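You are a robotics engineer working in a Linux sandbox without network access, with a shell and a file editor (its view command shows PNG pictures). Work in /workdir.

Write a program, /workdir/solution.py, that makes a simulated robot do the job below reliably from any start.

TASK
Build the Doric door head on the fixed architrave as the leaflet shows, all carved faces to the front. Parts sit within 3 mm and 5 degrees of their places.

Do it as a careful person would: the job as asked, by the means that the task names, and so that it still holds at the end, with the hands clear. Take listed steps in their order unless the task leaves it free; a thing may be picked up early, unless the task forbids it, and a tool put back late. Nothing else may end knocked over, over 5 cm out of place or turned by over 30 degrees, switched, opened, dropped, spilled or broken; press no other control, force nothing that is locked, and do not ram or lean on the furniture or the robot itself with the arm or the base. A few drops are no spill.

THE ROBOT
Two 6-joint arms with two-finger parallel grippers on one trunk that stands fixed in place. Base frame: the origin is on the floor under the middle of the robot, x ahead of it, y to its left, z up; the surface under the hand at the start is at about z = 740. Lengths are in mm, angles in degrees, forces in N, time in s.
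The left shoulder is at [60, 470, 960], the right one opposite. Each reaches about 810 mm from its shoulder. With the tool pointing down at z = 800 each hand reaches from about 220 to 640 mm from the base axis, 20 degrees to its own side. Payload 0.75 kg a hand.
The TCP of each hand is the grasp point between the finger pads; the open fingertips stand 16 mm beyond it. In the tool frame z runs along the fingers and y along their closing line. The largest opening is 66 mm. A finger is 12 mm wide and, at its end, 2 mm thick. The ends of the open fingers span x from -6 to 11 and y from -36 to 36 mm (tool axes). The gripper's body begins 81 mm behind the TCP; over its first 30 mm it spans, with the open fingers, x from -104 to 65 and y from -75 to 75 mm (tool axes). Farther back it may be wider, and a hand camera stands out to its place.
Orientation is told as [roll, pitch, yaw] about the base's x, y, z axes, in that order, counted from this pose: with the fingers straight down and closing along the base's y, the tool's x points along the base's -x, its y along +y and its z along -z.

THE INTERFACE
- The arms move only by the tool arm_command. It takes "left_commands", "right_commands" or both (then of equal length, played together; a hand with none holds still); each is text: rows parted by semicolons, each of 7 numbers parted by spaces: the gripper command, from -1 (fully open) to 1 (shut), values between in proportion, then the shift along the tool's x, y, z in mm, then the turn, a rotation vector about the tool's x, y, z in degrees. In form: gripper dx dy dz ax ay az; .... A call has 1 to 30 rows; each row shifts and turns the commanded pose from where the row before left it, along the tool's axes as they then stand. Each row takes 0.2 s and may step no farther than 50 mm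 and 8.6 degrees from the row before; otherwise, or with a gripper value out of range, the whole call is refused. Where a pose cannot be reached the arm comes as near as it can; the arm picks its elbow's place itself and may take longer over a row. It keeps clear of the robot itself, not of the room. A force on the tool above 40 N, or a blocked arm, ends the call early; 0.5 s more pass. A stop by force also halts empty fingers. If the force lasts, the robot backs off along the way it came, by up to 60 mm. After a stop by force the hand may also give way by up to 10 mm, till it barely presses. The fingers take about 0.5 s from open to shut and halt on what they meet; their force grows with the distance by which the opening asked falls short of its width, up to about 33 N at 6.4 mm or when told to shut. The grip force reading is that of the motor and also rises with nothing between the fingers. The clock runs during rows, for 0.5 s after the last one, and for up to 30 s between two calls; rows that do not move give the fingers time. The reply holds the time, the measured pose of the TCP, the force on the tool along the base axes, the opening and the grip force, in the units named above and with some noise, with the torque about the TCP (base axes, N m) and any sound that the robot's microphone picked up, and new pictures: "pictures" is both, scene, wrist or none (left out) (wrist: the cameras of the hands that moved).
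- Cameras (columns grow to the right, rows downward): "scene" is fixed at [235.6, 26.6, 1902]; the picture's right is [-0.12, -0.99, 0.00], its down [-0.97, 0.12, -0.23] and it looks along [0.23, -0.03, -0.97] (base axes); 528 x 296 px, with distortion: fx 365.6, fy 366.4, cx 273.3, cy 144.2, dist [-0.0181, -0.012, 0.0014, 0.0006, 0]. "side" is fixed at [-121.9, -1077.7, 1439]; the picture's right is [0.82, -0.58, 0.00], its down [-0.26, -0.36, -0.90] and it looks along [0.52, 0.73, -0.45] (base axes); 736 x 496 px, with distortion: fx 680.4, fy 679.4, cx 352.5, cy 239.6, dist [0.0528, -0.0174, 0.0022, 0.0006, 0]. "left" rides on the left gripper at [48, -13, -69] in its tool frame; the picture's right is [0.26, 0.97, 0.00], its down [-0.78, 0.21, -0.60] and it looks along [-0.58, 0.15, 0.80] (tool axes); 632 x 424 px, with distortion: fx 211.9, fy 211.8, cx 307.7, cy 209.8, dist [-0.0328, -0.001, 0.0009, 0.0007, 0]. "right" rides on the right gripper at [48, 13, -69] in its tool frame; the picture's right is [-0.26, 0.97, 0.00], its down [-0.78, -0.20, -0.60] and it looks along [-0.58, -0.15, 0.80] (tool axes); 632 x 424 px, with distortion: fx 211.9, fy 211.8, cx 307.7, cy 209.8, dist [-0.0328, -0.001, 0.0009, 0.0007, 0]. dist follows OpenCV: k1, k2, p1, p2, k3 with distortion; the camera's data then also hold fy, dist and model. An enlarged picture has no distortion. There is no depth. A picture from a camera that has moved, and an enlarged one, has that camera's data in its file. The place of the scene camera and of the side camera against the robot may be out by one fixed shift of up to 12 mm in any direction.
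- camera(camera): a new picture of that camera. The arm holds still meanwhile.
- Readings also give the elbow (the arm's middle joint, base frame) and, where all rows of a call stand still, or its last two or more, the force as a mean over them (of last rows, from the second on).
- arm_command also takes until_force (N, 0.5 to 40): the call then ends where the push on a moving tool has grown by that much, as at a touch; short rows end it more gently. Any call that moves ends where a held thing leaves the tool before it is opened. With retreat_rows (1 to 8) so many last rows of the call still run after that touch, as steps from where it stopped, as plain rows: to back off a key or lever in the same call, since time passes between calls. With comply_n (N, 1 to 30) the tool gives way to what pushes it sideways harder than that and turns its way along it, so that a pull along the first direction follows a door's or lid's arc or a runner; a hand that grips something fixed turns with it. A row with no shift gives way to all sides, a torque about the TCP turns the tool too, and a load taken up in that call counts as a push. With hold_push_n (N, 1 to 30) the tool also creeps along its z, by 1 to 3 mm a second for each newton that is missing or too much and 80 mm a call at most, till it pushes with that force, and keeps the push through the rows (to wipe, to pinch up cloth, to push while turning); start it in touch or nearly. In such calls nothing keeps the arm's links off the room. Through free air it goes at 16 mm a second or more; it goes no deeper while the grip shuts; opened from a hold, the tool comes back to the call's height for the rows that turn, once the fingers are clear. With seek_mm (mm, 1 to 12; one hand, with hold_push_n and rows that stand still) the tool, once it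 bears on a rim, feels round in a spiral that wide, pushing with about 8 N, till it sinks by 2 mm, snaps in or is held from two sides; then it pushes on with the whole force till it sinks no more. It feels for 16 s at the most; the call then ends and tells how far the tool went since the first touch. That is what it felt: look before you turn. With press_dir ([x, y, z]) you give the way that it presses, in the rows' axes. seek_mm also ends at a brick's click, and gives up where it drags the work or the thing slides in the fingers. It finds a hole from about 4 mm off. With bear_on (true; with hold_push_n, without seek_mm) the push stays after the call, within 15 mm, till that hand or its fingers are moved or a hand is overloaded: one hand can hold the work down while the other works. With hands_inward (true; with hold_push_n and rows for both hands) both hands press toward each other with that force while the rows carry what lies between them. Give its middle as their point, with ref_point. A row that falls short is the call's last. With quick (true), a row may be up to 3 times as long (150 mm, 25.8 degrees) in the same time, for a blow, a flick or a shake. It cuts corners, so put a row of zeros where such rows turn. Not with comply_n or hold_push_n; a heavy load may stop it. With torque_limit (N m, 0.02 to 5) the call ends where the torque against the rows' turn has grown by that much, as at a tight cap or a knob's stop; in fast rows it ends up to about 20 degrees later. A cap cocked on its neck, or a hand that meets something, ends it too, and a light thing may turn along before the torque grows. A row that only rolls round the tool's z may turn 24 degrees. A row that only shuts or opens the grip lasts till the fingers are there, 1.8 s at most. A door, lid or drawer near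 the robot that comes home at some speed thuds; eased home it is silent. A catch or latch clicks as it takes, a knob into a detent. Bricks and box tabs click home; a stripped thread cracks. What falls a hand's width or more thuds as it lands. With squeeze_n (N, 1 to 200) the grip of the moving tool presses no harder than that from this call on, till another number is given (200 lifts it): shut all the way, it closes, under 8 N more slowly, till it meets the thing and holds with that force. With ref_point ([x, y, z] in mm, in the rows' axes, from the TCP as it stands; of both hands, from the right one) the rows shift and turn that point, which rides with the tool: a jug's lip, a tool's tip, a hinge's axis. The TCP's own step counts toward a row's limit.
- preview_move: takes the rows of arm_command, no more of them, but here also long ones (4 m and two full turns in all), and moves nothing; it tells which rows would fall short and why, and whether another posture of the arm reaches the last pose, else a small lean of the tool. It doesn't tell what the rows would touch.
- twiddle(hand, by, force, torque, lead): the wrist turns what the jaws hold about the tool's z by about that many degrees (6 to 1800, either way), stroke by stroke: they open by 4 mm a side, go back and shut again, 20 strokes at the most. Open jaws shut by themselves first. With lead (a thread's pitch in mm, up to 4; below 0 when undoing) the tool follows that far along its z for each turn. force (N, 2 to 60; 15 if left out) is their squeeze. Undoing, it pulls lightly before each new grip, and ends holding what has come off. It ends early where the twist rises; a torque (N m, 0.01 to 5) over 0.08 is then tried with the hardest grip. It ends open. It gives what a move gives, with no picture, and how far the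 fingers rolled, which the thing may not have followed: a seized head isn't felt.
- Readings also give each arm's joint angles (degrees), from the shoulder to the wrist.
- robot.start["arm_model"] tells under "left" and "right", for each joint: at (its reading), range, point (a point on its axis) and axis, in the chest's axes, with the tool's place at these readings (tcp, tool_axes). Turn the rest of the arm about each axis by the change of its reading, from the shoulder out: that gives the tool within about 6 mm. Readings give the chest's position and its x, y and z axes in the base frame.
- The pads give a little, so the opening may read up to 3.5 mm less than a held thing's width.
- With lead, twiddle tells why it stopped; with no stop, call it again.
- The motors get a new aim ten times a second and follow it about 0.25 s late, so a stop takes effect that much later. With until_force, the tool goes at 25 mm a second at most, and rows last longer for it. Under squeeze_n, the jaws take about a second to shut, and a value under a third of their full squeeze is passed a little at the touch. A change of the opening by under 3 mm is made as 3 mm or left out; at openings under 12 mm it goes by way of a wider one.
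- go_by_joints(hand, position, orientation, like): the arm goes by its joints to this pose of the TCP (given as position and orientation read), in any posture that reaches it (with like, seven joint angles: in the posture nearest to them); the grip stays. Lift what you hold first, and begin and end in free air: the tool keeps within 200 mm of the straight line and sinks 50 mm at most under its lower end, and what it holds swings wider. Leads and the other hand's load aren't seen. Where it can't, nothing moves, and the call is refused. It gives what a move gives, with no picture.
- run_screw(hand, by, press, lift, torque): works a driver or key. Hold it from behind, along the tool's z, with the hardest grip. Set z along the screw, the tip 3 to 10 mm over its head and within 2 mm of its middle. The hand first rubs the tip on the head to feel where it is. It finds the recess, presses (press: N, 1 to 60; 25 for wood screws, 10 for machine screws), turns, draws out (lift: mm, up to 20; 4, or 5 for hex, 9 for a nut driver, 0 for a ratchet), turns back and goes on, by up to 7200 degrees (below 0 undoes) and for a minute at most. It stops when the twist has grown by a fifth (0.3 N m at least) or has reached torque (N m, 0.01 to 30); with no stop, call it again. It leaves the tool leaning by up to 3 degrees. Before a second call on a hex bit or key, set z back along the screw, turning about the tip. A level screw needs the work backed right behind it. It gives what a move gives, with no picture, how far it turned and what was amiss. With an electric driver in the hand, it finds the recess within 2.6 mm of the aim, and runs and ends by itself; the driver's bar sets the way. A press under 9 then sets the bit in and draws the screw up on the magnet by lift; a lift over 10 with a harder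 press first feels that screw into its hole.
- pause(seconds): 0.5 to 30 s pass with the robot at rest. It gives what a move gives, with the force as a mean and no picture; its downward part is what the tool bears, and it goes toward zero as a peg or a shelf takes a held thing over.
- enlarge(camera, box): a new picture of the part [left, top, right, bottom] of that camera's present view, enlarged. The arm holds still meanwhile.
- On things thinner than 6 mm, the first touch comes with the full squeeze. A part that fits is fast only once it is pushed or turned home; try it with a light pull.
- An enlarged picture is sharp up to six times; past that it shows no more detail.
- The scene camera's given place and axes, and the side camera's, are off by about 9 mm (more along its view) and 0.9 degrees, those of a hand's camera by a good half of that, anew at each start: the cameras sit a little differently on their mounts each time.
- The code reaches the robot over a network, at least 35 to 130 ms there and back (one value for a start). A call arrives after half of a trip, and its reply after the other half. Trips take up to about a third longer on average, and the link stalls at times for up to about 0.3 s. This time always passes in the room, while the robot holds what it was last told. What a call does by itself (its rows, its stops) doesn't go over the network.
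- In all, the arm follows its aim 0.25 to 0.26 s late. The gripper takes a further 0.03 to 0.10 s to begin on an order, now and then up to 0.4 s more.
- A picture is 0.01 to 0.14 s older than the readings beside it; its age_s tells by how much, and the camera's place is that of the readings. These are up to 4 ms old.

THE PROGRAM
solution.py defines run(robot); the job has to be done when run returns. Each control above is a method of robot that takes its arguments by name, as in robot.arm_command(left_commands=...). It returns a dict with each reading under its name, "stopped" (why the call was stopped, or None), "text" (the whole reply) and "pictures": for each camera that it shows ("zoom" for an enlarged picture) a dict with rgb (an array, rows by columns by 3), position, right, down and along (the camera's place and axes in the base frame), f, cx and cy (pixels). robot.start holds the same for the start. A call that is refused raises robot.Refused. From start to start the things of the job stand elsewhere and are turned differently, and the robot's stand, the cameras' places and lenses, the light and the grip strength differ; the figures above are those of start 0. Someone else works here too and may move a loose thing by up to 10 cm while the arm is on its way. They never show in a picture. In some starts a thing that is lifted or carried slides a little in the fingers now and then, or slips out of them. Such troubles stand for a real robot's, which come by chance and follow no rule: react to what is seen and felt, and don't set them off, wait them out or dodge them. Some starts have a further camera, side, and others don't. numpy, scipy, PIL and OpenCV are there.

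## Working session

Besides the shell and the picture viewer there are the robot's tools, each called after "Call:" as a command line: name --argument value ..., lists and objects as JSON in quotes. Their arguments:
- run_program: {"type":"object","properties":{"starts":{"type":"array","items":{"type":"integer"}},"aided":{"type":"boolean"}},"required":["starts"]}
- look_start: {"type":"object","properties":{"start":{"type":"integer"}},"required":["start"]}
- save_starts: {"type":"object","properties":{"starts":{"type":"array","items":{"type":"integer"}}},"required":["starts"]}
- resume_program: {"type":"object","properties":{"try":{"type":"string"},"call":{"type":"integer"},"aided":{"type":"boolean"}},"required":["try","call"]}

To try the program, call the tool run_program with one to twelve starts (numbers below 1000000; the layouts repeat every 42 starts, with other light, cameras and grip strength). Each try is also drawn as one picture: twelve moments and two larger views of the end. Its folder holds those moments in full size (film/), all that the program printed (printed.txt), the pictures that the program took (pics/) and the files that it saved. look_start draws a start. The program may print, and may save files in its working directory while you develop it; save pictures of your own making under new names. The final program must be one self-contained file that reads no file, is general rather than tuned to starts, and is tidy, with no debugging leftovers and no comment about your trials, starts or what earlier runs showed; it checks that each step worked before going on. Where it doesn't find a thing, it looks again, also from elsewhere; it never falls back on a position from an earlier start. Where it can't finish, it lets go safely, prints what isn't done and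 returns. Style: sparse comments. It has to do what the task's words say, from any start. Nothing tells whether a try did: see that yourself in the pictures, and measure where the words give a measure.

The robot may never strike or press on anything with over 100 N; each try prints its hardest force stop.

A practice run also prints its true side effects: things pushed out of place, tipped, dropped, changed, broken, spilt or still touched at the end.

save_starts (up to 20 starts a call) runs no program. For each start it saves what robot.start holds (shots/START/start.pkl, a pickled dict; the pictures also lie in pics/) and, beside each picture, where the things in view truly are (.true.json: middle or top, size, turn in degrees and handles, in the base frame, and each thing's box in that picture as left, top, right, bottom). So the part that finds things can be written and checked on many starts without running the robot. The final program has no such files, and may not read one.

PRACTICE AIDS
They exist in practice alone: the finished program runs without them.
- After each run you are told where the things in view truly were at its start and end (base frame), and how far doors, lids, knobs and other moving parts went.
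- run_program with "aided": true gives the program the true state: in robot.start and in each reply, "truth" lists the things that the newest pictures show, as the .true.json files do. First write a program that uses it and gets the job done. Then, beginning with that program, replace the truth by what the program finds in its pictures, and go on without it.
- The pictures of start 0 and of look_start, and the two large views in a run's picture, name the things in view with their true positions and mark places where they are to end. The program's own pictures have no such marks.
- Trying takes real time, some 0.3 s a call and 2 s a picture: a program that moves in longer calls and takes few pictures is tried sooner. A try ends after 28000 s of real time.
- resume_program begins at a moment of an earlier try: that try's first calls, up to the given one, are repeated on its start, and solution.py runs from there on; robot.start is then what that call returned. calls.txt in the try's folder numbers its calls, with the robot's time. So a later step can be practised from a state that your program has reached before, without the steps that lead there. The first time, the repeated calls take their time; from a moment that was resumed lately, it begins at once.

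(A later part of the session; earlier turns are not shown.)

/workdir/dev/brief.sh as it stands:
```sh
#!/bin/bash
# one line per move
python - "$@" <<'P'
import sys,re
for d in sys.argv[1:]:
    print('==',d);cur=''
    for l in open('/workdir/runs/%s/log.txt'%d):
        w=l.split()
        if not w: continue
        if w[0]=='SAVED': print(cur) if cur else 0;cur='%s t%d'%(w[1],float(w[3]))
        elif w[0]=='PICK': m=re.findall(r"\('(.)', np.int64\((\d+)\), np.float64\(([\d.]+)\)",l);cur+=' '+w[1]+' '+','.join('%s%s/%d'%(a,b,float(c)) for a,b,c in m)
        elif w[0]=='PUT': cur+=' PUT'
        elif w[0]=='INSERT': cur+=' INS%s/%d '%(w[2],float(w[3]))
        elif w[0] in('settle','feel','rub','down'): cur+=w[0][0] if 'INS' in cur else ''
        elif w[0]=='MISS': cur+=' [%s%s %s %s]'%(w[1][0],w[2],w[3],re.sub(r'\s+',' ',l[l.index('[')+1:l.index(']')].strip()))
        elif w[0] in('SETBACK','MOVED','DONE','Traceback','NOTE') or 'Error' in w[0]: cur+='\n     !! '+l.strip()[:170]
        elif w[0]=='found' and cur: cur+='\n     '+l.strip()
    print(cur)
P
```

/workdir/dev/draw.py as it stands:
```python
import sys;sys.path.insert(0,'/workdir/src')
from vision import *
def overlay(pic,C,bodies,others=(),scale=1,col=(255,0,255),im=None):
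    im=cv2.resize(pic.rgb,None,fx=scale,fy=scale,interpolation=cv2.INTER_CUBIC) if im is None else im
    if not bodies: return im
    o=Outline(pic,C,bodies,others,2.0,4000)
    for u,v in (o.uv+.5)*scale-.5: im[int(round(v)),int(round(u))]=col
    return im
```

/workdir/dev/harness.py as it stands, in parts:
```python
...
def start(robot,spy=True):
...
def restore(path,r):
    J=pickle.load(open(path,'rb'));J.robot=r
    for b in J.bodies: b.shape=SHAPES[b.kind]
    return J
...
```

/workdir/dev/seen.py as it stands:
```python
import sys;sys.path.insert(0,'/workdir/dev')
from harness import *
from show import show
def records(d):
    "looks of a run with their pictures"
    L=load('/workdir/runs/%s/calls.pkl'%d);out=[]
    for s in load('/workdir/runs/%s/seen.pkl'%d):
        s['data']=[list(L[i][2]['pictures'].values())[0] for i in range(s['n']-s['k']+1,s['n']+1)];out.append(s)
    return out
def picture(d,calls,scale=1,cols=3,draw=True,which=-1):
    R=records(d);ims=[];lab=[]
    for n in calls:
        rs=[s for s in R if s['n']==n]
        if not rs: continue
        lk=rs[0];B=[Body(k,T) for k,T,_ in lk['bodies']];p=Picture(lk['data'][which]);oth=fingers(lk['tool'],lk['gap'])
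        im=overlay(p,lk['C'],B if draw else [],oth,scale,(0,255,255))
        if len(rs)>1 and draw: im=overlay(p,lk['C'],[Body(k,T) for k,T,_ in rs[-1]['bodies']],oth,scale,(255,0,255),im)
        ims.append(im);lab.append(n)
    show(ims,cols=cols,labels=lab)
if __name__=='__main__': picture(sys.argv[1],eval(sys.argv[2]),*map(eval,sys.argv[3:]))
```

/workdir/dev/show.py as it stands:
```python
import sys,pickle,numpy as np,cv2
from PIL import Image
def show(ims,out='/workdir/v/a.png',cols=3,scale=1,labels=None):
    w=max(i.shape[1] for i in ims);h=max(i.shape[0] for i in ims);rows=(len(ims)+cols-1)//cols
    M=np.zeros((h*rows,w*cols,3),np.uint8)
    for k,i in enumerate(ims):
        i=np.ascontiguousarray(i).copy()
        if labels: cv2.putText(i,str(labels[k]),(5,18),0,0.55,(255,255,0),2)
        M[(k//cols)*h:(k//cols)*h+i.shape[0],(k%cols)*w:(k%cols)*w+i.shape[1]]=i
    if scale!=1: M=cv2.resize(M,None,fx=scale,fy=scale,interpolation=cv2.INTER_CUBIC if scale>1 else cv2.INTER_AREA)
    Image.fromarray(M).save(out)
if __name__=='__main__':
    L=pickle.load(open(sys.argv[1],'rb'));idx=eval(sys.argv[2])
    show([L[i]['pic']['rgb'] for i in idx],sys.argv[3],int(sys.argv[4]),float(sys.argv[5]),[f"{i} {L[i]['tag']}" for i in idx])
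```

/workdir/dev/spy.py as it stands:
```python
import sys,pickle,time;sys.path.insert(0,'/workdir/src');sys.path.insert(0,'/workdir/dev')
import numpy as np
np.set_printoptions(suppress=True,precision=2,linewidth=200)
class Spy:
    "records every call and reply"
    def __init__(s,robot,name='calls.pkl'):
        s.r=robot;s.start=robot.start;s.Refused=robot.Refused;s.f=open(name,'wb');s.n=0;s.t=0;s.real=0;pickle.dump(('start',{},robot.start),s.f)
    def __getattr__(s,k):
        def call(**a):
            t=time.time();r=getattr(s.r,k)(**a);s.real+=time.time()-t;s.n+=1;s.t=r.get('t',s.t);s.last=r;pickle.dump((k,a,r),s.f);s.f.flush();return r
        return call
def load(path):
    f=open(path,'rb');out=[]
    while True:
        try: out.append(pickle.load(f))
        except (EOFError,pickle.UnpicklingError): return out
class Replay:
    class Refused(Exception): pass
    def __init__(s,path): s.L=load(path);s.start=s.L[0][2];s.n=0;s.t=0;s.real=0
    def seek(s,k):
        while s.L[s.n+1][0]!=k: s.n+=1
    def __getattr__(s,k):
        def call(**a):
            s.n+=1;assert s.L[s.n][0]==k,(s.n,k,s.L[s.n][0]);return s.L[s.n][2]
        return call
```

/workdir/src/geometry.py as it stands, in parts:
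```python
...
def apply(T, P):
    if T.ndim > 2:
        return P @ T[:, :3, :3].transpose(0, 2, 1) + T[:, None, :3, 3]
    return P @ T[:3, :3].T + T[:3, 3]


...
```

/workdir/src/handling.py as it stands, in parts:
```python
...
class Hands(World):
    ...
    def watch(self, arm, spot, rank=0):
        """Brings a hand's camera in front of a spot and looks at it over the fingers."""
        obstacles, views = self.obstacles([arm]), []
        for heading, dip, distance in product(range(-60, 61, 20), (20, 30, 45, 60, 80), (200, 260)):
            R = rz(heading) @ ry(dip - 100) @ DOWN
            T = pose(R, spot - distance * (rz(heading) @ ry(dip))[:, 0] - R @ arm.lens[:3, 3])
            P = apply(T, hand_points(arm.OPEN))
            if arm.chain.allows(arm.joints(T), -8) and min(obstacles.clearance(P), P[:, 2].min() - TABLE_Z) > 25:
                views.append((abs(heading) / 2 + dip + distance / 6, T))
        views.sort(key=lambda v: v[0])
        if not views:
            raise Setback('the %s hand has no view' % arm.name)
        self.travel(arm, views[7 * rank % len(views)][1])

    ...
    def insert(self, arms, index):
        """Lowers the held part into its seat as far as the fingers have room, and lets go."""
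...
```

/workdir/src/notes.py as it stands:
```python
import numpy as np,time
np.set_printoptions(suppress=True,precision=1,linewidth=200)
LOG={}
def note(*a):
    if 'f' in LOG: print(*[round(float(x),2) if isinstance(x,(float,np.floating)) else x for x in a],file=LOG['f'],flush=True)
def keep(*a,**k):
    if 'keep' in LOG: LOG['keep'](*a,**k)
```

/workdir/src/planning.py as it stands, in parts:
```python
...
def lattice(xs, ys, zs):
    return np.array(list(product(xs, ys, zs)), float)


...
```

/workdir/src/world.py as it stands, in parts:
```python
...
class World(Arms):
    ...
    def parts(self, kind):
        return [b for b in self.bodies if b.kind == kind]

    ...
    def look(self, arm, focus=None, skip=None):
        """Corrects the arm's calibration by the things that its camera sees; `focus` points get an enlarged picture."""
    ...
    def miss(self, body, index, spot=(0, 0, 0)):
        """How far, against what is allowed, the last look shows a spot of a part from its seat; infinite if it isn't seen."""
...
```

```bash
cd /workdir; sort -k2 -n /tmp/mem.txt | tail -2; bash dev/brief.sh 020_start0 020_start2 020_start3 | sed -E 's/s{3,}/S/g; s/f{3,}/F/g; s/ t[0-9]+ / /' | cut -c1-190
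```

```text
06:32:16 1310 2674 4.90
06:32:36 1313 2671 4.20
== 020_start0
50 dentil l25/28 PUT
66 triglyph r223/40 INS3/0 Sffd [t3 0.5 0.2 0.2 -0.4 0.1 -0. -0.2]
89 triglyph r7/52
     !! SETBACK 97 a move was stopped: stopped in row 6 (right hand): the held thing left the tool; the commanded pose is now the measured one
     found triglyph 0.4 [ 478.9 -402.9  779. ] [  -0.    -0.  -113.3]
117 triglyph r225/40
     !! SETBACK 124 there is no way for the right hand PUT
152 triglyph l354/40 INS0/0 SFrd [t0 0.43 0.3 -0. -0.4 -0.1 -0. 0.2]
184 triglyph r79/52 INS2/0 SFd [t2 0.5 -0. 0.5 -0.1 0.1 -0.2 0.6]
211 triglyph r216/40 PUT
228 triglyph l11/52 INS1/0 SFd [t1 0.46 -0.4 0.1 -0.1 -0.2 0.4 0.1]
260 panel r169/33 INS2/10 SFrd [p2 0.5 -0.6 -1.4 1.3 0.2 0.4 -0.]
294 panel r239/33 INS1/36 SFd [p1 0.47 0.7 -1.7 1.2 -1.7 -0.6 -0.2]
319 panel r511/33 PUT
339 panel l198/33 INS0/10 Sffd [p0 0.48 -0.1 1. 0.9 0.6 0.4 -0.1]
367 band l172/42 PUT
383 band l10/42,r183/42 INS0/0 SFrd [b0 0.6 0.8 -0.8 0.4 -0. -0. -0.3] [b0 0.61 -0.1 -0.2 0.2 0. 0.3 -0.1]
425 dentil l33/28 INS0/0 SFr INS0/0 SFr INS0/0 SFr INS0/0 Sffd [d0 0.39 -0.2 0.5 -0.5 -0. -1.9 0.3]
497 dentil l33/28 INS1/0 SFd [d1 0.39 0.3 0.6 -0.7 0.1 -2.1 0.9]
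522 dentil r33/28 INS6/0 Sffd [d6 0.46 -0.5 0. -0.4 -0.5 -0.5 -0.2]
549 dentil r35/28 INS5/0 SFd [d5 0.41 0.6 -0.2 -1.2 -0.5 -1.8 0.]
576 dentil l39/28 INS2/0 SFr INS2/0 SFddrd [d2 0.14 0. 0. 0. 0. 0. 0.] [d2 0.0 -0. 0. 0. 0. 0. 0.]
     !! SETBACK 623 the dentil is not seen in its seat
     found dentil 0.22 [511.7  35.6 751.1] [ -0.   -0.  -91.1]
642 dentil r29/28 INS7/0 Sffdd [d7 0.43 0.3 0.1 -1. 0.3 -1.7 -0.5]
666 dentil l47/28 INS3/0 SFr INS3/0 SFrd [d3 0.38 -0.1 -0.6 0.1 -0.3 -3.1 -0.7]
714 dentil l47/28
     !! SETBACK 721 there is no way for the left hand PUT
749 dentil l37/28 INS2/0 SFrd [d2 0.3 0.3 -0.6 -0.5 -0.1 -2. -0.7]
780 t1053
     !! SETBACK 781 a dentil is missing
800 t1061
     !! SETBACK 801 a dentil is missing
817 t1061
     !! SETBACK 818 a dentil is missing
834 t1061
     !! SETBACK 835 a dentil is missing
851 t1061
     !! SETBACK 852 a dentil is missing
868 t1061
     !! SETBACK 869 a dentil is missing
869 t1061
== 020_start2
48 triglyph r5/52 INS2/0 Sffd [t2 0.51 0.1 0.4 -0. -0.1 -0.2 -0.2]
75 triglyph r223/40 INS3/0 ssffd [t3 0.49 0.1 0.5 -0.4 0.2 -0.1 0.]
97 triglyph r9/52 INS1/0 SFd [t1 0.54 -0.3 0.1 -0. -0.1 -0. 0.4]
128 triglyph r289/40 PUT
143 triglyph l9/52 INS0/0 SFd [t0 0.51 0. -0.4 -0.1 -0.1 -0.3 0.]
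169 panel r109/33 INS1/10 SFdd [p1 0.53 -0.3 -0.6 1.1 -0.8 0.4 -0.]
200 panel r534/33 INS2/20 SFd [p2 0.52 -0.1 -2.2 1.5 -0.9 -0.3 0.2] [p2 0.43 0.2 -0.2 0.5 0. -0.4 0.4]
232 panel r566/33 INS0/44 SFr INS0/44 SFd [p0 0.52 -0.2 -1.5 1.3 -1.5 -0.3 -0.5]
274 band l162/42 PUT
     !! SETBACK 282 there is no way for the left hand PUT
307 band l4/42,r185/42 INS0/0 SFr INS0/0 SFd [b0 0.58 -0.3 0. 0.7 -0. 0. -0.1] [b0 0.65 -0.1 0.6 0. 0.1 -0. 0.]
364 dentil r33/28 INS4/0 SFr INS4/0 SFd [d4 0.44 0.9 -0.5 -2. 0.3 -0.1 -0.8] [d4 0.42 0.6 -0. 0.2 0. -2.5 -0.6]
410 dentil l39/28 INS0/0 SFd [d0 0.34 -1. -0.1 1.3 -0. -3.6 0.3]
439 dentil r35/28 INS3/0 SFd [d3 0.39 0.2 0.2 -0.5 0.3 -1.5 -0.4]
467 dentil r37/28 INS6/0 SFd [d6 0.38 -0.3 0.2 0.7 -0.1 -3. 0.2]
492 dentil r29/28 INS5/0 SFd [d5 0.45 0.6 0.3 -1.3 0.4 -1.8 0.4]
519 dentil r33/28
     !! SETBACK 520 there is no way for the right hand
536 dentil l45/28 INS1/0 SFddrd [d1 0.42 -0.7 -0.4 -0.5 -0.1 -0.5 -0.9]
566 dentil r43/28
     !! SETBACK 574 there is no way for the right hand PUT
     !! SETBACK 575 there is no way for the right hand PUT
     !! SETBACK 576 there is no way for the right hand PUT
     !! SETBACK 577 there is no way for the right hand PUT
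602 dentil r47/28 INS2/0 SFr INS2/0 SFr INS2/0 SFr INS2/0 SFd [d2 0.36 -0.2 0.2 0.2 0.7 -2.8 -0.2]
680 dentil r33/28
     !! SETBACK 681 there is no way for the right hand
697 dentil r33/28
     !! SETBACK 698 there is no way for the right hand
711 dentil r47/28 INS7/0 Sffd [d7 0.4 -0.2 -0.1 0.2 0.1 -3. 0.1]
740 corona l160/58 PUT
757 corona l6/58,r183/58
     !! SETBACK 768 a move was stopped: stopped in row 6 (left hand): the held thing left the tool; the commanded pose is now the measured one
     found corona 0.59 [ 358.9 -123.6  753. ] [  0.   -0.  -88.9]
789 corona l2/58,r191/58 INS0/0 SFr INS0/0 SF INS0/0 SF INS0/0 SF
     !! SETBACK 883 the corona does not go in
883 t1172
== 020_start3
48 triglyph r223/40 INS3/0 SFd [t3 0.51 -0.4 0.3 -0.2 0.3 -0.1 -0.2]
77 triglyph r7/52 INS2/0 SFrd [t2 0.52 -0.1 0. -0. -0.1 -0.2 0.2]
107 triglyph r289/40 PUT
123 triglyph l7/52 INS0/0 SFd [t0 0.55 0.1 0.2 -0.1 -0.2 -0.3 0.]
154 triglyph r217/40 PUT
171 triglyph l9/52 INS1/0 SFd [t1 0.56 0. -0.2 -0. -0.1 -0.2 -0.1]
199 panel r239/33 INS1/28 SFd [p1 0.54 -0.2 -0.9 0.8 -0.4 0.1 0.2]
231 panel r535/33 INS2/20 Sffd [p2 0.48 -0. -1.4 1.1 -0.8 0.1 0.7]
255 panel r89/33 PUT
271 panel l76/33 INS0/20 Sffd [p0 0.39 0.2 1.4 1.1 0.7 -0.2 -0.4]
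296 band l158/42 PUT
     !! SETBACK 304 a move was stopped: stopped in row 4 (left hand): the force on the tool passed its limit at 40 N (the readings are from after the stop); the commanded pose is PUT
     !! SETBACK 307 a move was stopped: stopped in row 4 (left hand): the force on the tool passed its limit at 40 N (the readings are from after the stop); the commanded pose is PUT
335 band l174/42 PUT
350 band l12/42,r187/42 INS0/0 SFd [b0 0.66 -0.3 -0.4 0. -0.2 0.1 0.] [b0 0.55 0.7 0.3 1.1 -0. -0.3 0.1]
390 dentil r33/28 INS7/0 SFr INS7/0 SFr INS7/0 SFd [d7 0.39 -2.6 0.5 4.6 0.5 -3.6 -0.5] [d7 0.37 0.2 0.1 0.3 0.6 -3.2 -0.]
451 dentil r33/28 INS6/0 SFd [d6 0.46 0.4 -0.1 -0.8 0.3 -1.9 -0.]
476 dentil l33/28 INS1/0 SFd [d1 0.46 -0.3 -0.4 0.2 -0.3 -2.5 0.2]
505 dentil r35/28 INS5/0 SFrd [d5 0.39 0.4 -0.1 -0.9 -0.2 -1.5 0.6]
534 dentil r39/28 INS4/0 SFd [d4 0.4 -0.4 -0.4 0.7 -0.6 -3.1 0.2]
561 dentil l39/28 INS2/0 ssFr INS2/0 SFd [d2 0.4 -0.8 0. 1.2 -0.1 -3.6 -0.4]
602 dentil l45/28
     !! SETBACK 603 there is no way for the left hand
621 dentil l47/28
     !! SETBACK 624 the dentil is not where it was
     found dentil 0.35 [479.3  -1.7 751.2] [ -0.   -0.  -77.4]
642 dentil l39/28 INS0/0 SFd [d0 0.45 -0.1 0.1 -0.7 0. -1.6 -0.6]
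672 dentil r133/27 PUT
689 dentil l41/28 INS3/0 SFr INS3/0 SFr INS3/0 SFrd [d3 0.45 -0.1 -0.7 -0.4 -0.1 -1.1 -0.4]
750 corona l170/58 PUT
767 corona l14/58,r183/58 INS0/0 SFddrdrdr [c0 0.5 0.3 0.8 1.6 -0.1 0.1 -0.] [c0 0.53 1.4 -0.9 1.7 0.1 -0.4 0.] [c0 0.48 0.4 1.3 1.4 -0.3 -1.1 -0.4] [c0 0.45 1. 0.1 2.3 -0.1 -0. -0.3]
     !! SETBACK 821 the corona is not seated
839 corona l2/58,r193/58 INS0/0 SFr INS0/0 SF
     !! SETBACK 894 a move was stopped: stopped in row 3 (left hand): the arm was blocked; the commanded pose is now the measured one
     !! SETBACK 895 there is no place for the corona
     !! SETBACK 896 there is no place for the corona
     !! SETBACK 897 there is no place for the corona
     !! SETBACK 898 there is no place for the corona
898 t1212
```

```bash
cd /workdir; bash dev/brief.sh 020_start4 020_start5 020_start6 | sed -E 's/s{3,}/S/g; s/f{3,}/F/g; s/ t[0-9]+ / /' | cut -c1-190
```

```text
== 020_start4
47 triglyph r223/40 INS3/0 SFd [t3 0.48 0.1 0.2 -0.3 0. -0. 0.1]
75 triglyph r7/52 INS2/0 SFd [t2 0.46 0.2 0.2 -0.1 -0. -0.1 -0.1]
104 triglyph l366/40 INS0/0 SFd [t0 0.53 0. -0.3 -0.3 0.2 0. -0.]
137 triglyph r289/40 PUT
154 triglyph l9/52 INS1/0 SFd [t1 0.54 -0.3 -0.4 0.1 -0.1 0.1 -0.]
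181 panel r169/33 INS2/10 Sffdd [p2 0.49 -0.5 -1. 1.4 -0.6 0.5 0.3]
210 panel r565/33 INS1/44 ssffdd [p1 0.6 -0.2 -1.5 1. -1. 0.1 0.1]
234 panel r549/33 PUT
250 panel l200/33 INS0/10 Sffdd [p0 0.51 -0.1 0.5 0.8 0.6 0.4 -0.]
278 band l160/42 PUT
     !! SETBACK 289 a move was stopped: stopped in row 5 (left hand): the force on the tool passed its limit at 40 N (the readings are from after the stop); the commanded pose is PUT
     !! SETBACK 292 a move was stopped: stopped in row 4 (left hand): the force on the tool passed its limit at 40 N (the readings are from after the stop); the commanded pose is PUT
318 band l174/42 PUT
333 band l10/42,r187/42 INS0/0 SFd [b0 0.6 0.9 0.6 0.9 -0.3 -0.1 -0.2] [b0 0.56 0.7 0.7 0.7 0.1 -0.1 -0.]
372 dentil l33/28 INS1/0 SFrd [d1 0.41 -0.2 0.2 -0. -0.2 -2.4 0.4]
403 dentil r33/28 INS7/0 SFd [d7 0.44 0.2 0.4 -0.1 0.7 -2.8 -0.5]
431 dentil r33/28 INS6/0 SFd [d6 0.44 0. 0.2 0. 0.5 -2.7 -0.5]
458 dentil l33/28 INS0/0 SFr INS0/0 SFd [d0 0.38 -0.3 -0.1 0.2 -0.9 -2.3 0.1]
501 dentil l37/28 INS2/0 SFr INS2/0 SFr INS2/0 SFr INS2/0 ssFrd [d2 0.41 0.1 -0.5 -0.6 -0.1 -2.1 -0.6]
570 dentil r39/28 INS4/0 SFd [d4 0.4 -0.4 -0.2 -0.3 0.5 0.5 -1.]
598 dentil l45/28
     !! SETBACK 606 there is no way for the left hand PUT
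631 dentil r35/28 INS5/0 SFd [d5 0.42 -0.7 -0.6 0.2 0.4 -2.8 -0.3]
658 dentil l43/28
     !! SETBACK 666 there is no way for the left hand PUT
691 dentil l41/28 INS3/0 SFr INS3/0 SFr INS3/0 SFr INS3/0 SFr
     !! SETBACK 757 the dentil does not go in PUT
782 dentil l41/28 INS3/0 SFr INS3/0 SFrd [d3 0.46 0.1 -0. -0.3 -0.7 -2. -0.]
825 corona l172/58 PUT
841 corona l16/58,r183/58 INS0/0 SFddrdrdr [c0 0.55 0.9 0.4 2.2 -0.1 0.3 -0.5] [c0 0.56 -0.6 -1.6 2.7 0.1 -0.1 -0.4] [c0 0.47 0.6 -0.1 2.2 0. 0.1 0.2] [c0 0.4 -1.3 -1.1 2.9 -0.1 -0. -0.3]
     !! SETBACK 896 the corona is not seated
912 corona l6/58,r193/58 INS0/0 SFr INS0/0 SF INS0/0 SF INS0/0 SF
     !! SETBACK 1003 the corona does not go in
     !! SETBACK 1004 there is no place for the corona
     !! SETBACK 1005 there is no place for the corona
     !! SETBACK 1006 there is no place for the corona
1006 t1274
== 020_start5
48 triglyph r223/40 INS3/0 Sffd [t3 0.5 -0.1 0.1 -0. 0.2 0. -0.4]
73 triglyph r7/52 INS2/0 SFrd [t2 0.47 0. 0.2 0.1 -0.1 -0.3 0.2]
103 triglyph r289/40 PUT
120 triglyph l7/52 INS0/0 SFd [t0 0.45 0.2 -0.5 -0.2 -0.1 -0.4 -0.2]
144 triglyph r288/40 PUT
163 triglyph l11/52 INS1/0 SFd [t1 0.46 -0.5 0.3 -0. -0.1 -0.1 0.]
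196 panel r169/33 INS2/10 SFd [p2 0.48 -1. -0.3 1. -0.4 0.7 0.2]
226 panel r239/33 INS1/36 SFd [p1 0.54 0.4 -0.9 0.7 -0.4 -0.2 0.1]
253 panel r793/61 PUT
272 panel l74/33 INS0/28 SFd [p0 0.42 -0. 1.9 1.7 0.9 -0.4 0.2] [p0 0.42 1. 0. 0.3 -0.1 -0.4 -0.6]
304 band l170/42 PUT
319 band l12/42,r185/42 INS0/0 SFd [b0 0.52 -0.1 -0.7 0.2 -0.1 0. -0.2] [b0 0.56 -0.1 0. 1. -0. -0.3 -0.]
358 dentil l33/28 INS0/0 Sffdd [d0 0.34 0.5 -0.5 -1.2 -0.5 -1.7 -0.3]
386 dentil r33/28 INS6/0 SFr INS6/0 SFd [d6 0.4 0.9 -0.2 -1.5 0.1 -1.9 -0.2]
434 dentil r33/28 INS7/0 Sffd [d7 0.43 -1.8 0.2 3.1 -0.2 -3.6 -0.5] [d7 0.4 0.4 -0.1 0.2 0.7 -3.2 -0.8]
465 dentil l35/28 INS1/0 Sffdd [d1 0.37 1.3 -0.3 -1.9 -0.4 -2. -0.1] [d1 0.22 0.7 1. -7.7 -0.7 -1.7 0.2]
     !! SETBACK 493 the dentil is not seen in its seat
508 dentil r43/28 INS4/0 SFr INS4/0 SFddrd [d4 0.47 -0.4 0.6 0.5 0.5 -3. -0.3]
554 dentil r41/28 INS5/0 SFd [d5 0.42 -0.1 0.1 -0.5 -0.1 -0.5 -0.1]
582 dentil l43/28 INS2/0 Sffddrdrdr [d2 0.39 0.4 -0.5 9.8 -1. -4.2 0.2] [d2 0.2 0.1 0.1 14.7 -0.3 1.7 -0.3]
     !! SETBACK 616 the dentil is not seen in its seat
631 dentil l47/28
     !! SETBACK 638 there is no way for the left hand PUT
662 dentil l39/28 INS1/0 Sff
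     !! SETBACK 683 the dentil is not seen in the hand PUT
707 dentil l33/28 INS1/0 Sff
     !! SETBACK 730 the dentil is not seen in the hand PUT
     !! SETBACK 739 the dentil did not stay where it was put
     found dentil 0.34 [443.1   3.5 751.2] [ -0.    0.  -90.2]
754 dentil l47/28 INS1/0 SFr INS1/0 SFr INS1/0 SFr INS1/0 SFr
     !! SETBACK 819 the dentil does not go in PUT
843 dentil l33/28 INS1/0 SFr
     !! SETBACK 870 the dentil cannot be seated as it is held
     !! SETBACK 871 there is no place for the dentil
     !! SETBACK 872 there is no place for the dentil
872 t1227
== 020_start6
47 triglyph r223/40 INS3/0 SFd [t3 0.43 0.5 0.2 -1.4 -0.2 0.1 -0.3]
72 triglyph r7/52 INS2/0 Sffd [t2 0.45 0.1 -0.2 -0.1 -0.1 -0.2 -0.2]
94 triglyph r217/40 PUT
110 triglyph l7/52 INS0/0 SFd [t0 0.5 0.2 -0.2 -0. -0.1 -0.4 0.1]
139 triglyph r1/52 PUT
156 triglyph l9/52 INS1/0 SFddrdrdr [t1 0.5 0.3 -0.1 -0.1 -0.1 -0.3 -0.1]
191 panel r109/33 INS2/10 Sffdd [p2 0.47 -0.8 -0.7 0.8 0.3 0.5 0.5]
216 panel r567/33 INS1/44 SFd [p1 0.52 -0. -3.4 2.5 -2. -0.1 -0.5] [p1 0.42 0.1 0.5 0.5 0. -0.2 0.9]
248 panel r526/33 PUT
265 panel l74/33 INS0/28 SFd [p0 0.54 -0.6 0.7 0.4 0.2 0.2 -0.5]
295 band l158/42 PUT
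     !! SETBACK 303 a move was stopped: stopped in row 5 (left hand): the force on the tool passed its limit at 40 N (the readings are from after the stop); the commanded pose is PUT
     !! SETBACK 306 a move was stopped: stopped in row 4 (left hand): the force on the tool passed its limit at 40 N (the readings are from after the stop); the commanded pose is PUT
332 band l174/42 PUT
347 band l12/42,r185/42 INS0/0 SFdd [b0 0.61 -0. 0.1 0.8 -0.1 0. 0.1] [b0 0.56 0.6 0.6 0.5 -0.1 0.1 0.2]
387 dentil r33/28 INS7/0 Sffd [d7 0.36 0.4 0.2 -1. 0.1 -1.8 0.2]
414 dentil l33/28 INS0/0 SFr INS0/0 SFr INS0/0 Sffd [d0 0.37 0.6 0.1 -1.2 0.2 -1.9 -0.1]
467 dentil r33/28 INS6/0 SFrd [d6 0.39 -0. -0.3 -0.4 -0.1 -1.5 -0.1]
498 dentil l33/28 INS1/0 SFd [d1 0.35 0.3 0.1 -0.9 0.1 -1.6 -0.]
524 dentil r35/28 INS5/0 SFrd [d5 0.36 0. -0.3 -0.6 0. -1.6 -0.5]
557 dentil l39/28 INS2/0 SFd [d2 0.33 0.1 0.1 -0.8 0.4 -1.1 -0.4]
585 dentil r41/28 INS4/0 Sffddrdrdr [d4 0.25 7.1 0.7 6.8 0.4 -5.1 -0.9] [d4 0.16 -0.4 -0.4 16.5 0.3 -0.1 -0.2]
     !! SETBACK 620 the dentil is not seen in its seat
     found dentil 0.27 [511.5 -55.8 751.2] [  0.    0.  -88.9]
636 dentil r47/28
     !! SETBACK 639 the dentil is not where it was
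     found dentil 0.28 [511.5 -56.  751.2] [  0.    0.  -89.5]
655 dentil r41/28
     !! SETBACK 658 the dentil is not where it was
     found dentil 0.28 [511.5 -55.9 751.2] [  0.    0.  -90.1]
674 dentil r47/28
     !! SETBACK 677 the dentil is not where it was
     found dentil 0.27 [511.5 -55.8 751.2] [  0.    0.  -89.9]
693 dentil r41/28
     !! SETBACK 696 the dentil is not where it was
     found dentil 0.28 [511.5 -55.9 751.2] [  0.    0.  -89.4]
712 dentil r40/28
     !! SETBACK 715 the dentil is not where it was
     found dentil 0.27 [511.5 -56.  751.2] [  0.   -0.  -89.8]
731 dentil r47/28
     !! SETBACK 734 the dentil is not where it was
     found dentil 0.29 [511.5 -56.  751.2] [  0.    0.  -89.6]
750 dentil r40/28
     !! SETBACK 753 the dentil is not where it was
753 t1112
```

```bash
cd /workdir; awk '/SAVED 841/,/SETBACK 896/' runs/020_start4/log.txt | grep -v "refit\|facing" | cut -c1-200 | tail -62; python dev/seen.py 020_start4 "[int(l.split()[1]) for l in open('/workdir/runs/020_start4/log.txt') if l.startswith('   #') and 862<int(l.split()[1])<=896]" 1 3
```

```text
  look r blur 0.59 score 0.42 455 [-0.1  0.1 -0.1 -0.   0.   0. ] []
   # 852
  look l blur 1.06 score 0.53 594 [-0.2  0.3 -0.7  0.   0.  -0. ] []
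   # 855
  look r blur 1.05 score 0.51 736 [ 0.   0.3  0.2  0.  -0.1 -0. ] ['d15']
   # 857
INSERT corona 0 0
   settle l [-0.2  1.1 -0.4 -0.1  0.1  0.4] 1.06
   settle r [-0.9  3.5 -1.   0.   0.3 -0. ] 3.49
   settle l [ 0.2 -0.   1.4 -0.  -0.   0.4] 0.46
   settle r [-0.5  2.4 -0.1  0.   0.3 -0. ] 2.4
   settle l [-0.6 -1.2  1.2  0.   0.1  0.4] 1.24
   settle r [-1.5  1.  -0.1  0.   0.4 -0.1] 1.46
  look l blur 0.59 score 0.52 641 [-0.1  0.1  0.3  0.1 -0.1 -0. ] []
   # 862
  look r blur 0.58 score 0.56 619 [-0.1 -0.2 -0.4 -0.   0.   0. ] []
   # 864
   settle l [-1.6 -1.2  0.5 -0.2  0.2  0.4] 3.16
   settle r [-1.7  0.9 -0.   0.2  0.3 -0.1] 3.37
   settle l [-0.5 -1.9 -0.   0.1 -0.   0.4] 3.88
   settle r [-1.6  0.4 -0.9  0.1  0.3 -0.1] 3.14
   settle l [-0.8 -2.  -0.5  0.3 -0.   0.4] 3.92
   settle r [-1.8  0.4 -0.8  0.1  0.2 -0.1] 3.6
   settle l [ 0.4 -1.1  0.9  0.1 -0.1  0.2] 2.27
   settle r [-0.7  1.1 -0.4  0.2 -0.1 -0.1] 2.25
   feel l [ 0.4 -1.1 -3.1  0.1 -0.1  0.2]
   feel r [-0.7  1.1 -4.4  0.2 -0.1 -0.1]
   feel l [-0.8 -0.4 -1.5  0.5  0.2  0.2]
   feel r [-1.5  1.9 -1.1 -0.1 -0.6 -0. ]
   feel l [-1.  -0.5 -1.2  0.8  0.3  0.2]
   feel r [-1.3  1.7 -0.8 -0.1 -0.7  0. ]
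   feel l [ 0.5 -0.6  1.3  0.3  0.1  0.1]
   feel r [-0.2  1.5  4.4  0.2 -1.1 -0. ]
   feel l [-0.  -0.4  1.6  0.4  0.2 -0. ]
   feel r [-0.2  1.6  4.5  0.2 -1.2  0. ]
   feel l [ 0.  -0.3  2.9  0.5  0.2 -0. ]
   feel r [-0.2  1.7  4.8  0.2 -1.2  0. ]
  look l blur 0.49 score 0.53 530 [ 0.   0.1 -0.2  0.  -0.  -0. ] []
   # 874
  look r blur 0.52 score 0.54 586 [-0.  -0.1 -0.2 -0.   0.  -0. ] []
   # 876
   in [array([-0.6, -1.6,  3.7, -0.5, -0.2,  0.3]), array([-1.2,  0.8,  5.2, -0.1, -0.1, -0.2])]
   down [array([-0.5, -0.8, -2.3, -0. ,  0.8,  0.1]), array([-0.8,  1.6, -2.4, -0.2,  0.5,  0. ])]
   down [array([-1.3, -0.4, -2.5,  0.7,  0.9,  0.1]), array([-0.8,  1.6, -2.2, -0.3,  0.4,  0.2])]
   rub [array([-1. , -0.6,  6.2,  0.9,  1.2, -0.1]), array([ 0.5,  1.5,  6.1, -0.4,  0.2,  0.3])]
   down [array([-1.8, -0.3, -2. ,  0.8,  1.1, -0.2]), array([-0.3,  1.5, -2.4, -0.5,  0.5,  0.4])]
   rub [array([-1.5, -0.4,  6.1,  0.9,  1.4, -0.2]), array([ 0.7,  1.3,  6.3, -0.7,  0.5,  0.7])]
   down [array([-2.6, -0.2, -1.7,  0.9,  1.1, -0.5]), array([-1.4,  1.4, -2.2, -0.7,  0.6,  0.7])]
   rub [array([-2.2, -0.3,  6.1,  1. ,  1.3, -0.5]), array([ 0.4,  1.3,  6.3, -0.8,  0.4,  0.8])]
  look l blur 0.53 score 0.45 146 [ 0.1  0.2 -0.1  0.  -0.   0. ] []
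   # 887
  MISS corona 0 0.55 [ 0.9  0.4  2.2 -0.1  0.3 -0.5]
  look r blur 0.53 score 0.49 220 [ 0.1  0.1  0.1  0.  -0.  -0. ] []
   # 888
  MISS corona 0 0.56 [-0.6 -1.6  2.7  0.1 -0.1 -0.4]
  look l blur 1.07 score 0.47 60 [ 0.2 -0.1  0.4 -0.  -0.1 -0. ] []
   # 892
  MISS corona 0 0.47 [ 0.6 -0.1  2.2  0.   0.1  0.2]
  look r blur 1.06 score 0.0 0 [0. 0. 0. 0. 0. 0.] []
   # 896
  MISS corona 0 0.4 [-1.3 -1.1  2.9 -0.1 -0.  -0.3]
SETBACK 896 the corona is not seated
```

View /workdir/v/a.png

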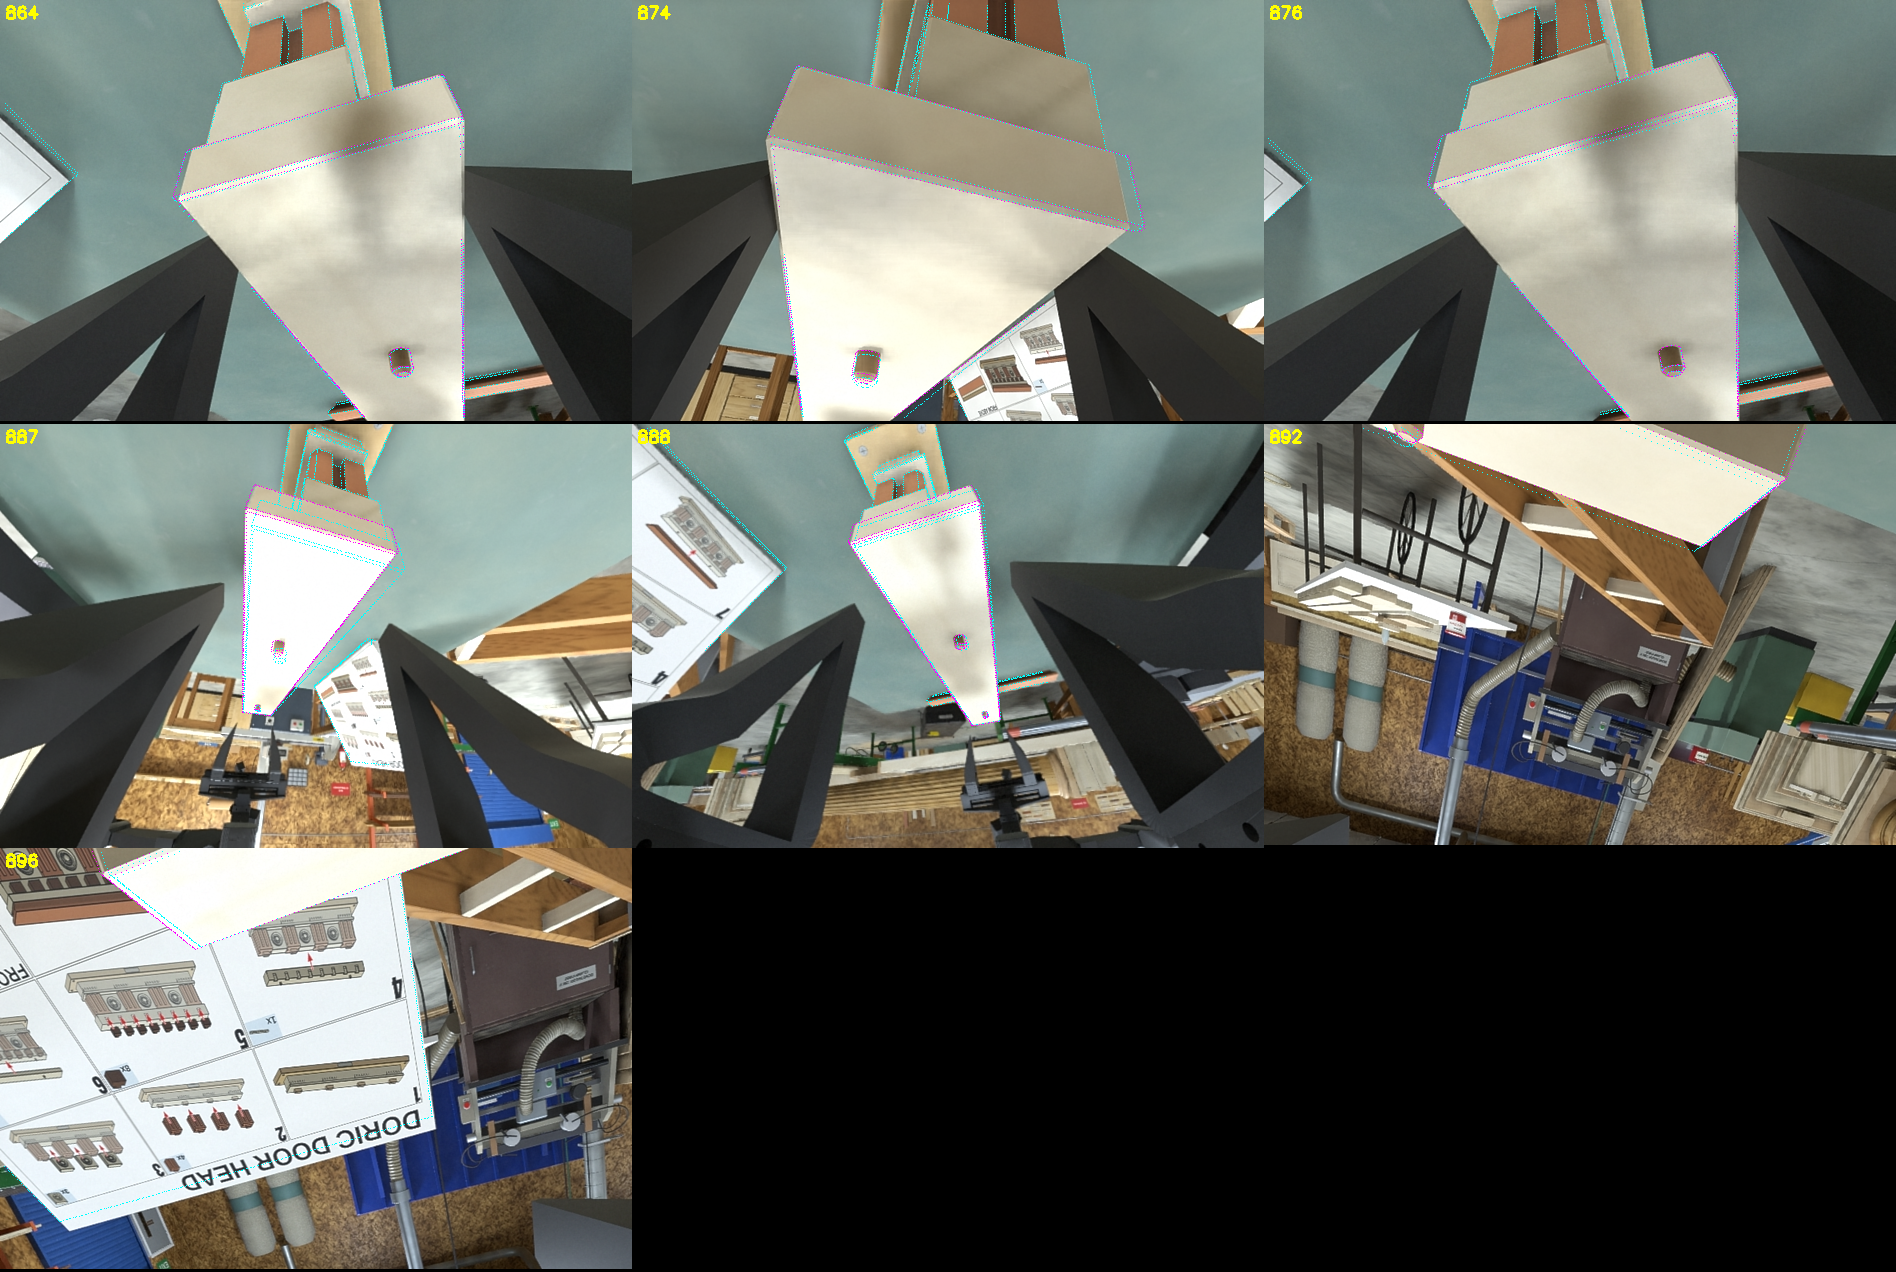

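```bash
cd /workdir; python - <<'E'
import sys;sys.path.insert(0,'dev');from sub import *
sub('handling.py',("(20, 30, 45, 60, 80), (200, 260)","(5, 15, 25, 35, 50, 70), (170, 230)"),("ry(dip - 100)","ry(dip - 78)"))
E
cat > solution.py <<'E'
import sys;sys.path.insert(0,'/workdir/dev')
from harness import *
def run(robot):
    r=start(robot);J=restore('/workdir/runs/020_start4/state912.pkl',r)
    b=J.parts('corona')[0]
    for arm in J.both:
        for x in (170,60):
            spot=apply(J.frame.T,vec(-x*arm.side,-20,150))
            J.watch(arm,spot);J.look(arm,spot+lattice((0,),(-50,50),(-40,40)),b);J.miss(b,0,(-x*arm.side,0,0))
E
```

```text
(no output)
```

Call:
resume_program --try "020_start4" --call 912

```text
start 4: the program ran to its end; ended at 1219 s after 13 calls; force stops 2, the hardest at 40 N; side effects: none; picture: runs/021_start4/film.png
truly, at the start (base frame, mm): grooved triglyph middle [331.0, -215.0, 779.0], turned -69.0 degrees; grooved triglyph middle [477.0, -386.0, 779.0], turned -98.0 degrees; grooved triglyph middle [525.0, -282.0, 779.0], turned -82.0 degrees; grooved triglyph middle [560.0, -400.0, 779.0], turned -89.0 degrees; rosette panel middle [649.0, -235.0, 773.0], turned -65.0 degrees; rosette panel middle [624.0, -432.0, 773.0], turned -91.0 degrees; rosette panel middle [702.0, -368.0, 773.0], turned -85.0 degrees; slotted dentil band middle [721.0, 257.0, 762.0], turned -6.0 degrees; dovetailed dentil middle [508.0, 109.0, 751.0], turned -67.0 degrees; dovetailed dentil middle [363.0, 58.0, 751.0], turned -115.0 degrees; dovetailed dentil middle [456.0, 56.0, 751.0], turned -88.0 degrees; dovetailed dentil middle [508.0, 24.0, 751.0], turned -99.0 degrees; dovetailed dentil middle [448.0, -6.0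, 751.0], turned -114.0 degrees; dovetailed dentil middle [471.0, -115.0, 751.0], turned -111.0 degrees; dovetailed dentil middle [404.0, -151.0, 751.0], turned -103.0 degrees; dovetailed dentil middle [444.0, -206.0, 751.0], turned -93.0 degrees
truly, at the end (base frame, mm): grooved triglyph middle [570.0, 151.0, 837.0], turned -90.0 degrees; grooved triglyph middle [570.0, -77.0, 837.0], turned -90.0 degrees; grooved triglyph middle [570.0, -191.0, 837.0], turned -90.0 degrees; grooved triglyph middle [570.0, 37.0, 837.0], turned -90.0 degrees; rosette panel middle [571.0, -20.0, 831.0], turned -90.0 degrees; rosette panel middle [571.0, -134.0, 831.0], turned -90.0 degrees; rosette panel middle [571.0, 94.0, 831.0], turned -90.0 degrees; slotted dentil band middle [569.0, -21.0, 886.0], turned -90.0 degrees; dovetailed dentil middle [543.0, 4.0, 888.0], turned -90.0 degrees; dovetailed dentil middle [544.0, 154.0, 888.0], turned -90.0 degrees; dovetailed dentil middle [544.0, 104.0, 888.0], turned -90.0 degrees; dovetailed dentil middle [543.0, -96.0, 888.0], turned -90.0 degrees; dovetailed dentil middle [544.0, 54.0, 888.0], turned -90.0 degrees; dovetailed dentil middle [543.0, -46.0, 888.0], turned -90.0 degrees; dovetailed dentil middle [543.0, -146.0, 888.0], turned -90.0 degrees; dovetailed dentil middle [543.0, -196.0, 888.0], turned -90.0 degrees
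```

```bash
cd /workdir; grep "look\|MISS" runs/021_start4/log.txt; python dev/seen.py 021_start4 "[int(l.split()[1]) for l in open('/workdir/runs/021_start4/log.txt') if l.startswith('   #')]" 1.5 2
```

```text
  look l blur 1.01 score 0.45 2208 [ 0.4 -0.1  0.5 -0.   0.   0. ] []
  MISS corona 0 0.4 [-3.7 -1.4  0.8 -0.2 -1.   1.1]
  look l blur 1.0 score 0.47 3782 [ 0.1 -0.2  0.1 -0.   0.  -0. ] []
  MISS corona 0 0.41 [-5.7 -3.5  0.3 -0.1  0.9 -0. ]
  look r blur 1.0 score 0.48 2157 [ 0.4  0.2  0.2  0.   0.1 -0. ] []
  MISS corona 0 0.47 [-7.3  1.4  0.5 -0.   1.2 -1.1]
  look r blur 0.95 score 0.49 2884 [ 0.1 -0.2  0.3 -0.   0.1 -0. ] []
  MISS corona 0 0.44 [-7.2  2.1  0.7 -0.   1.5 -0.1]
```

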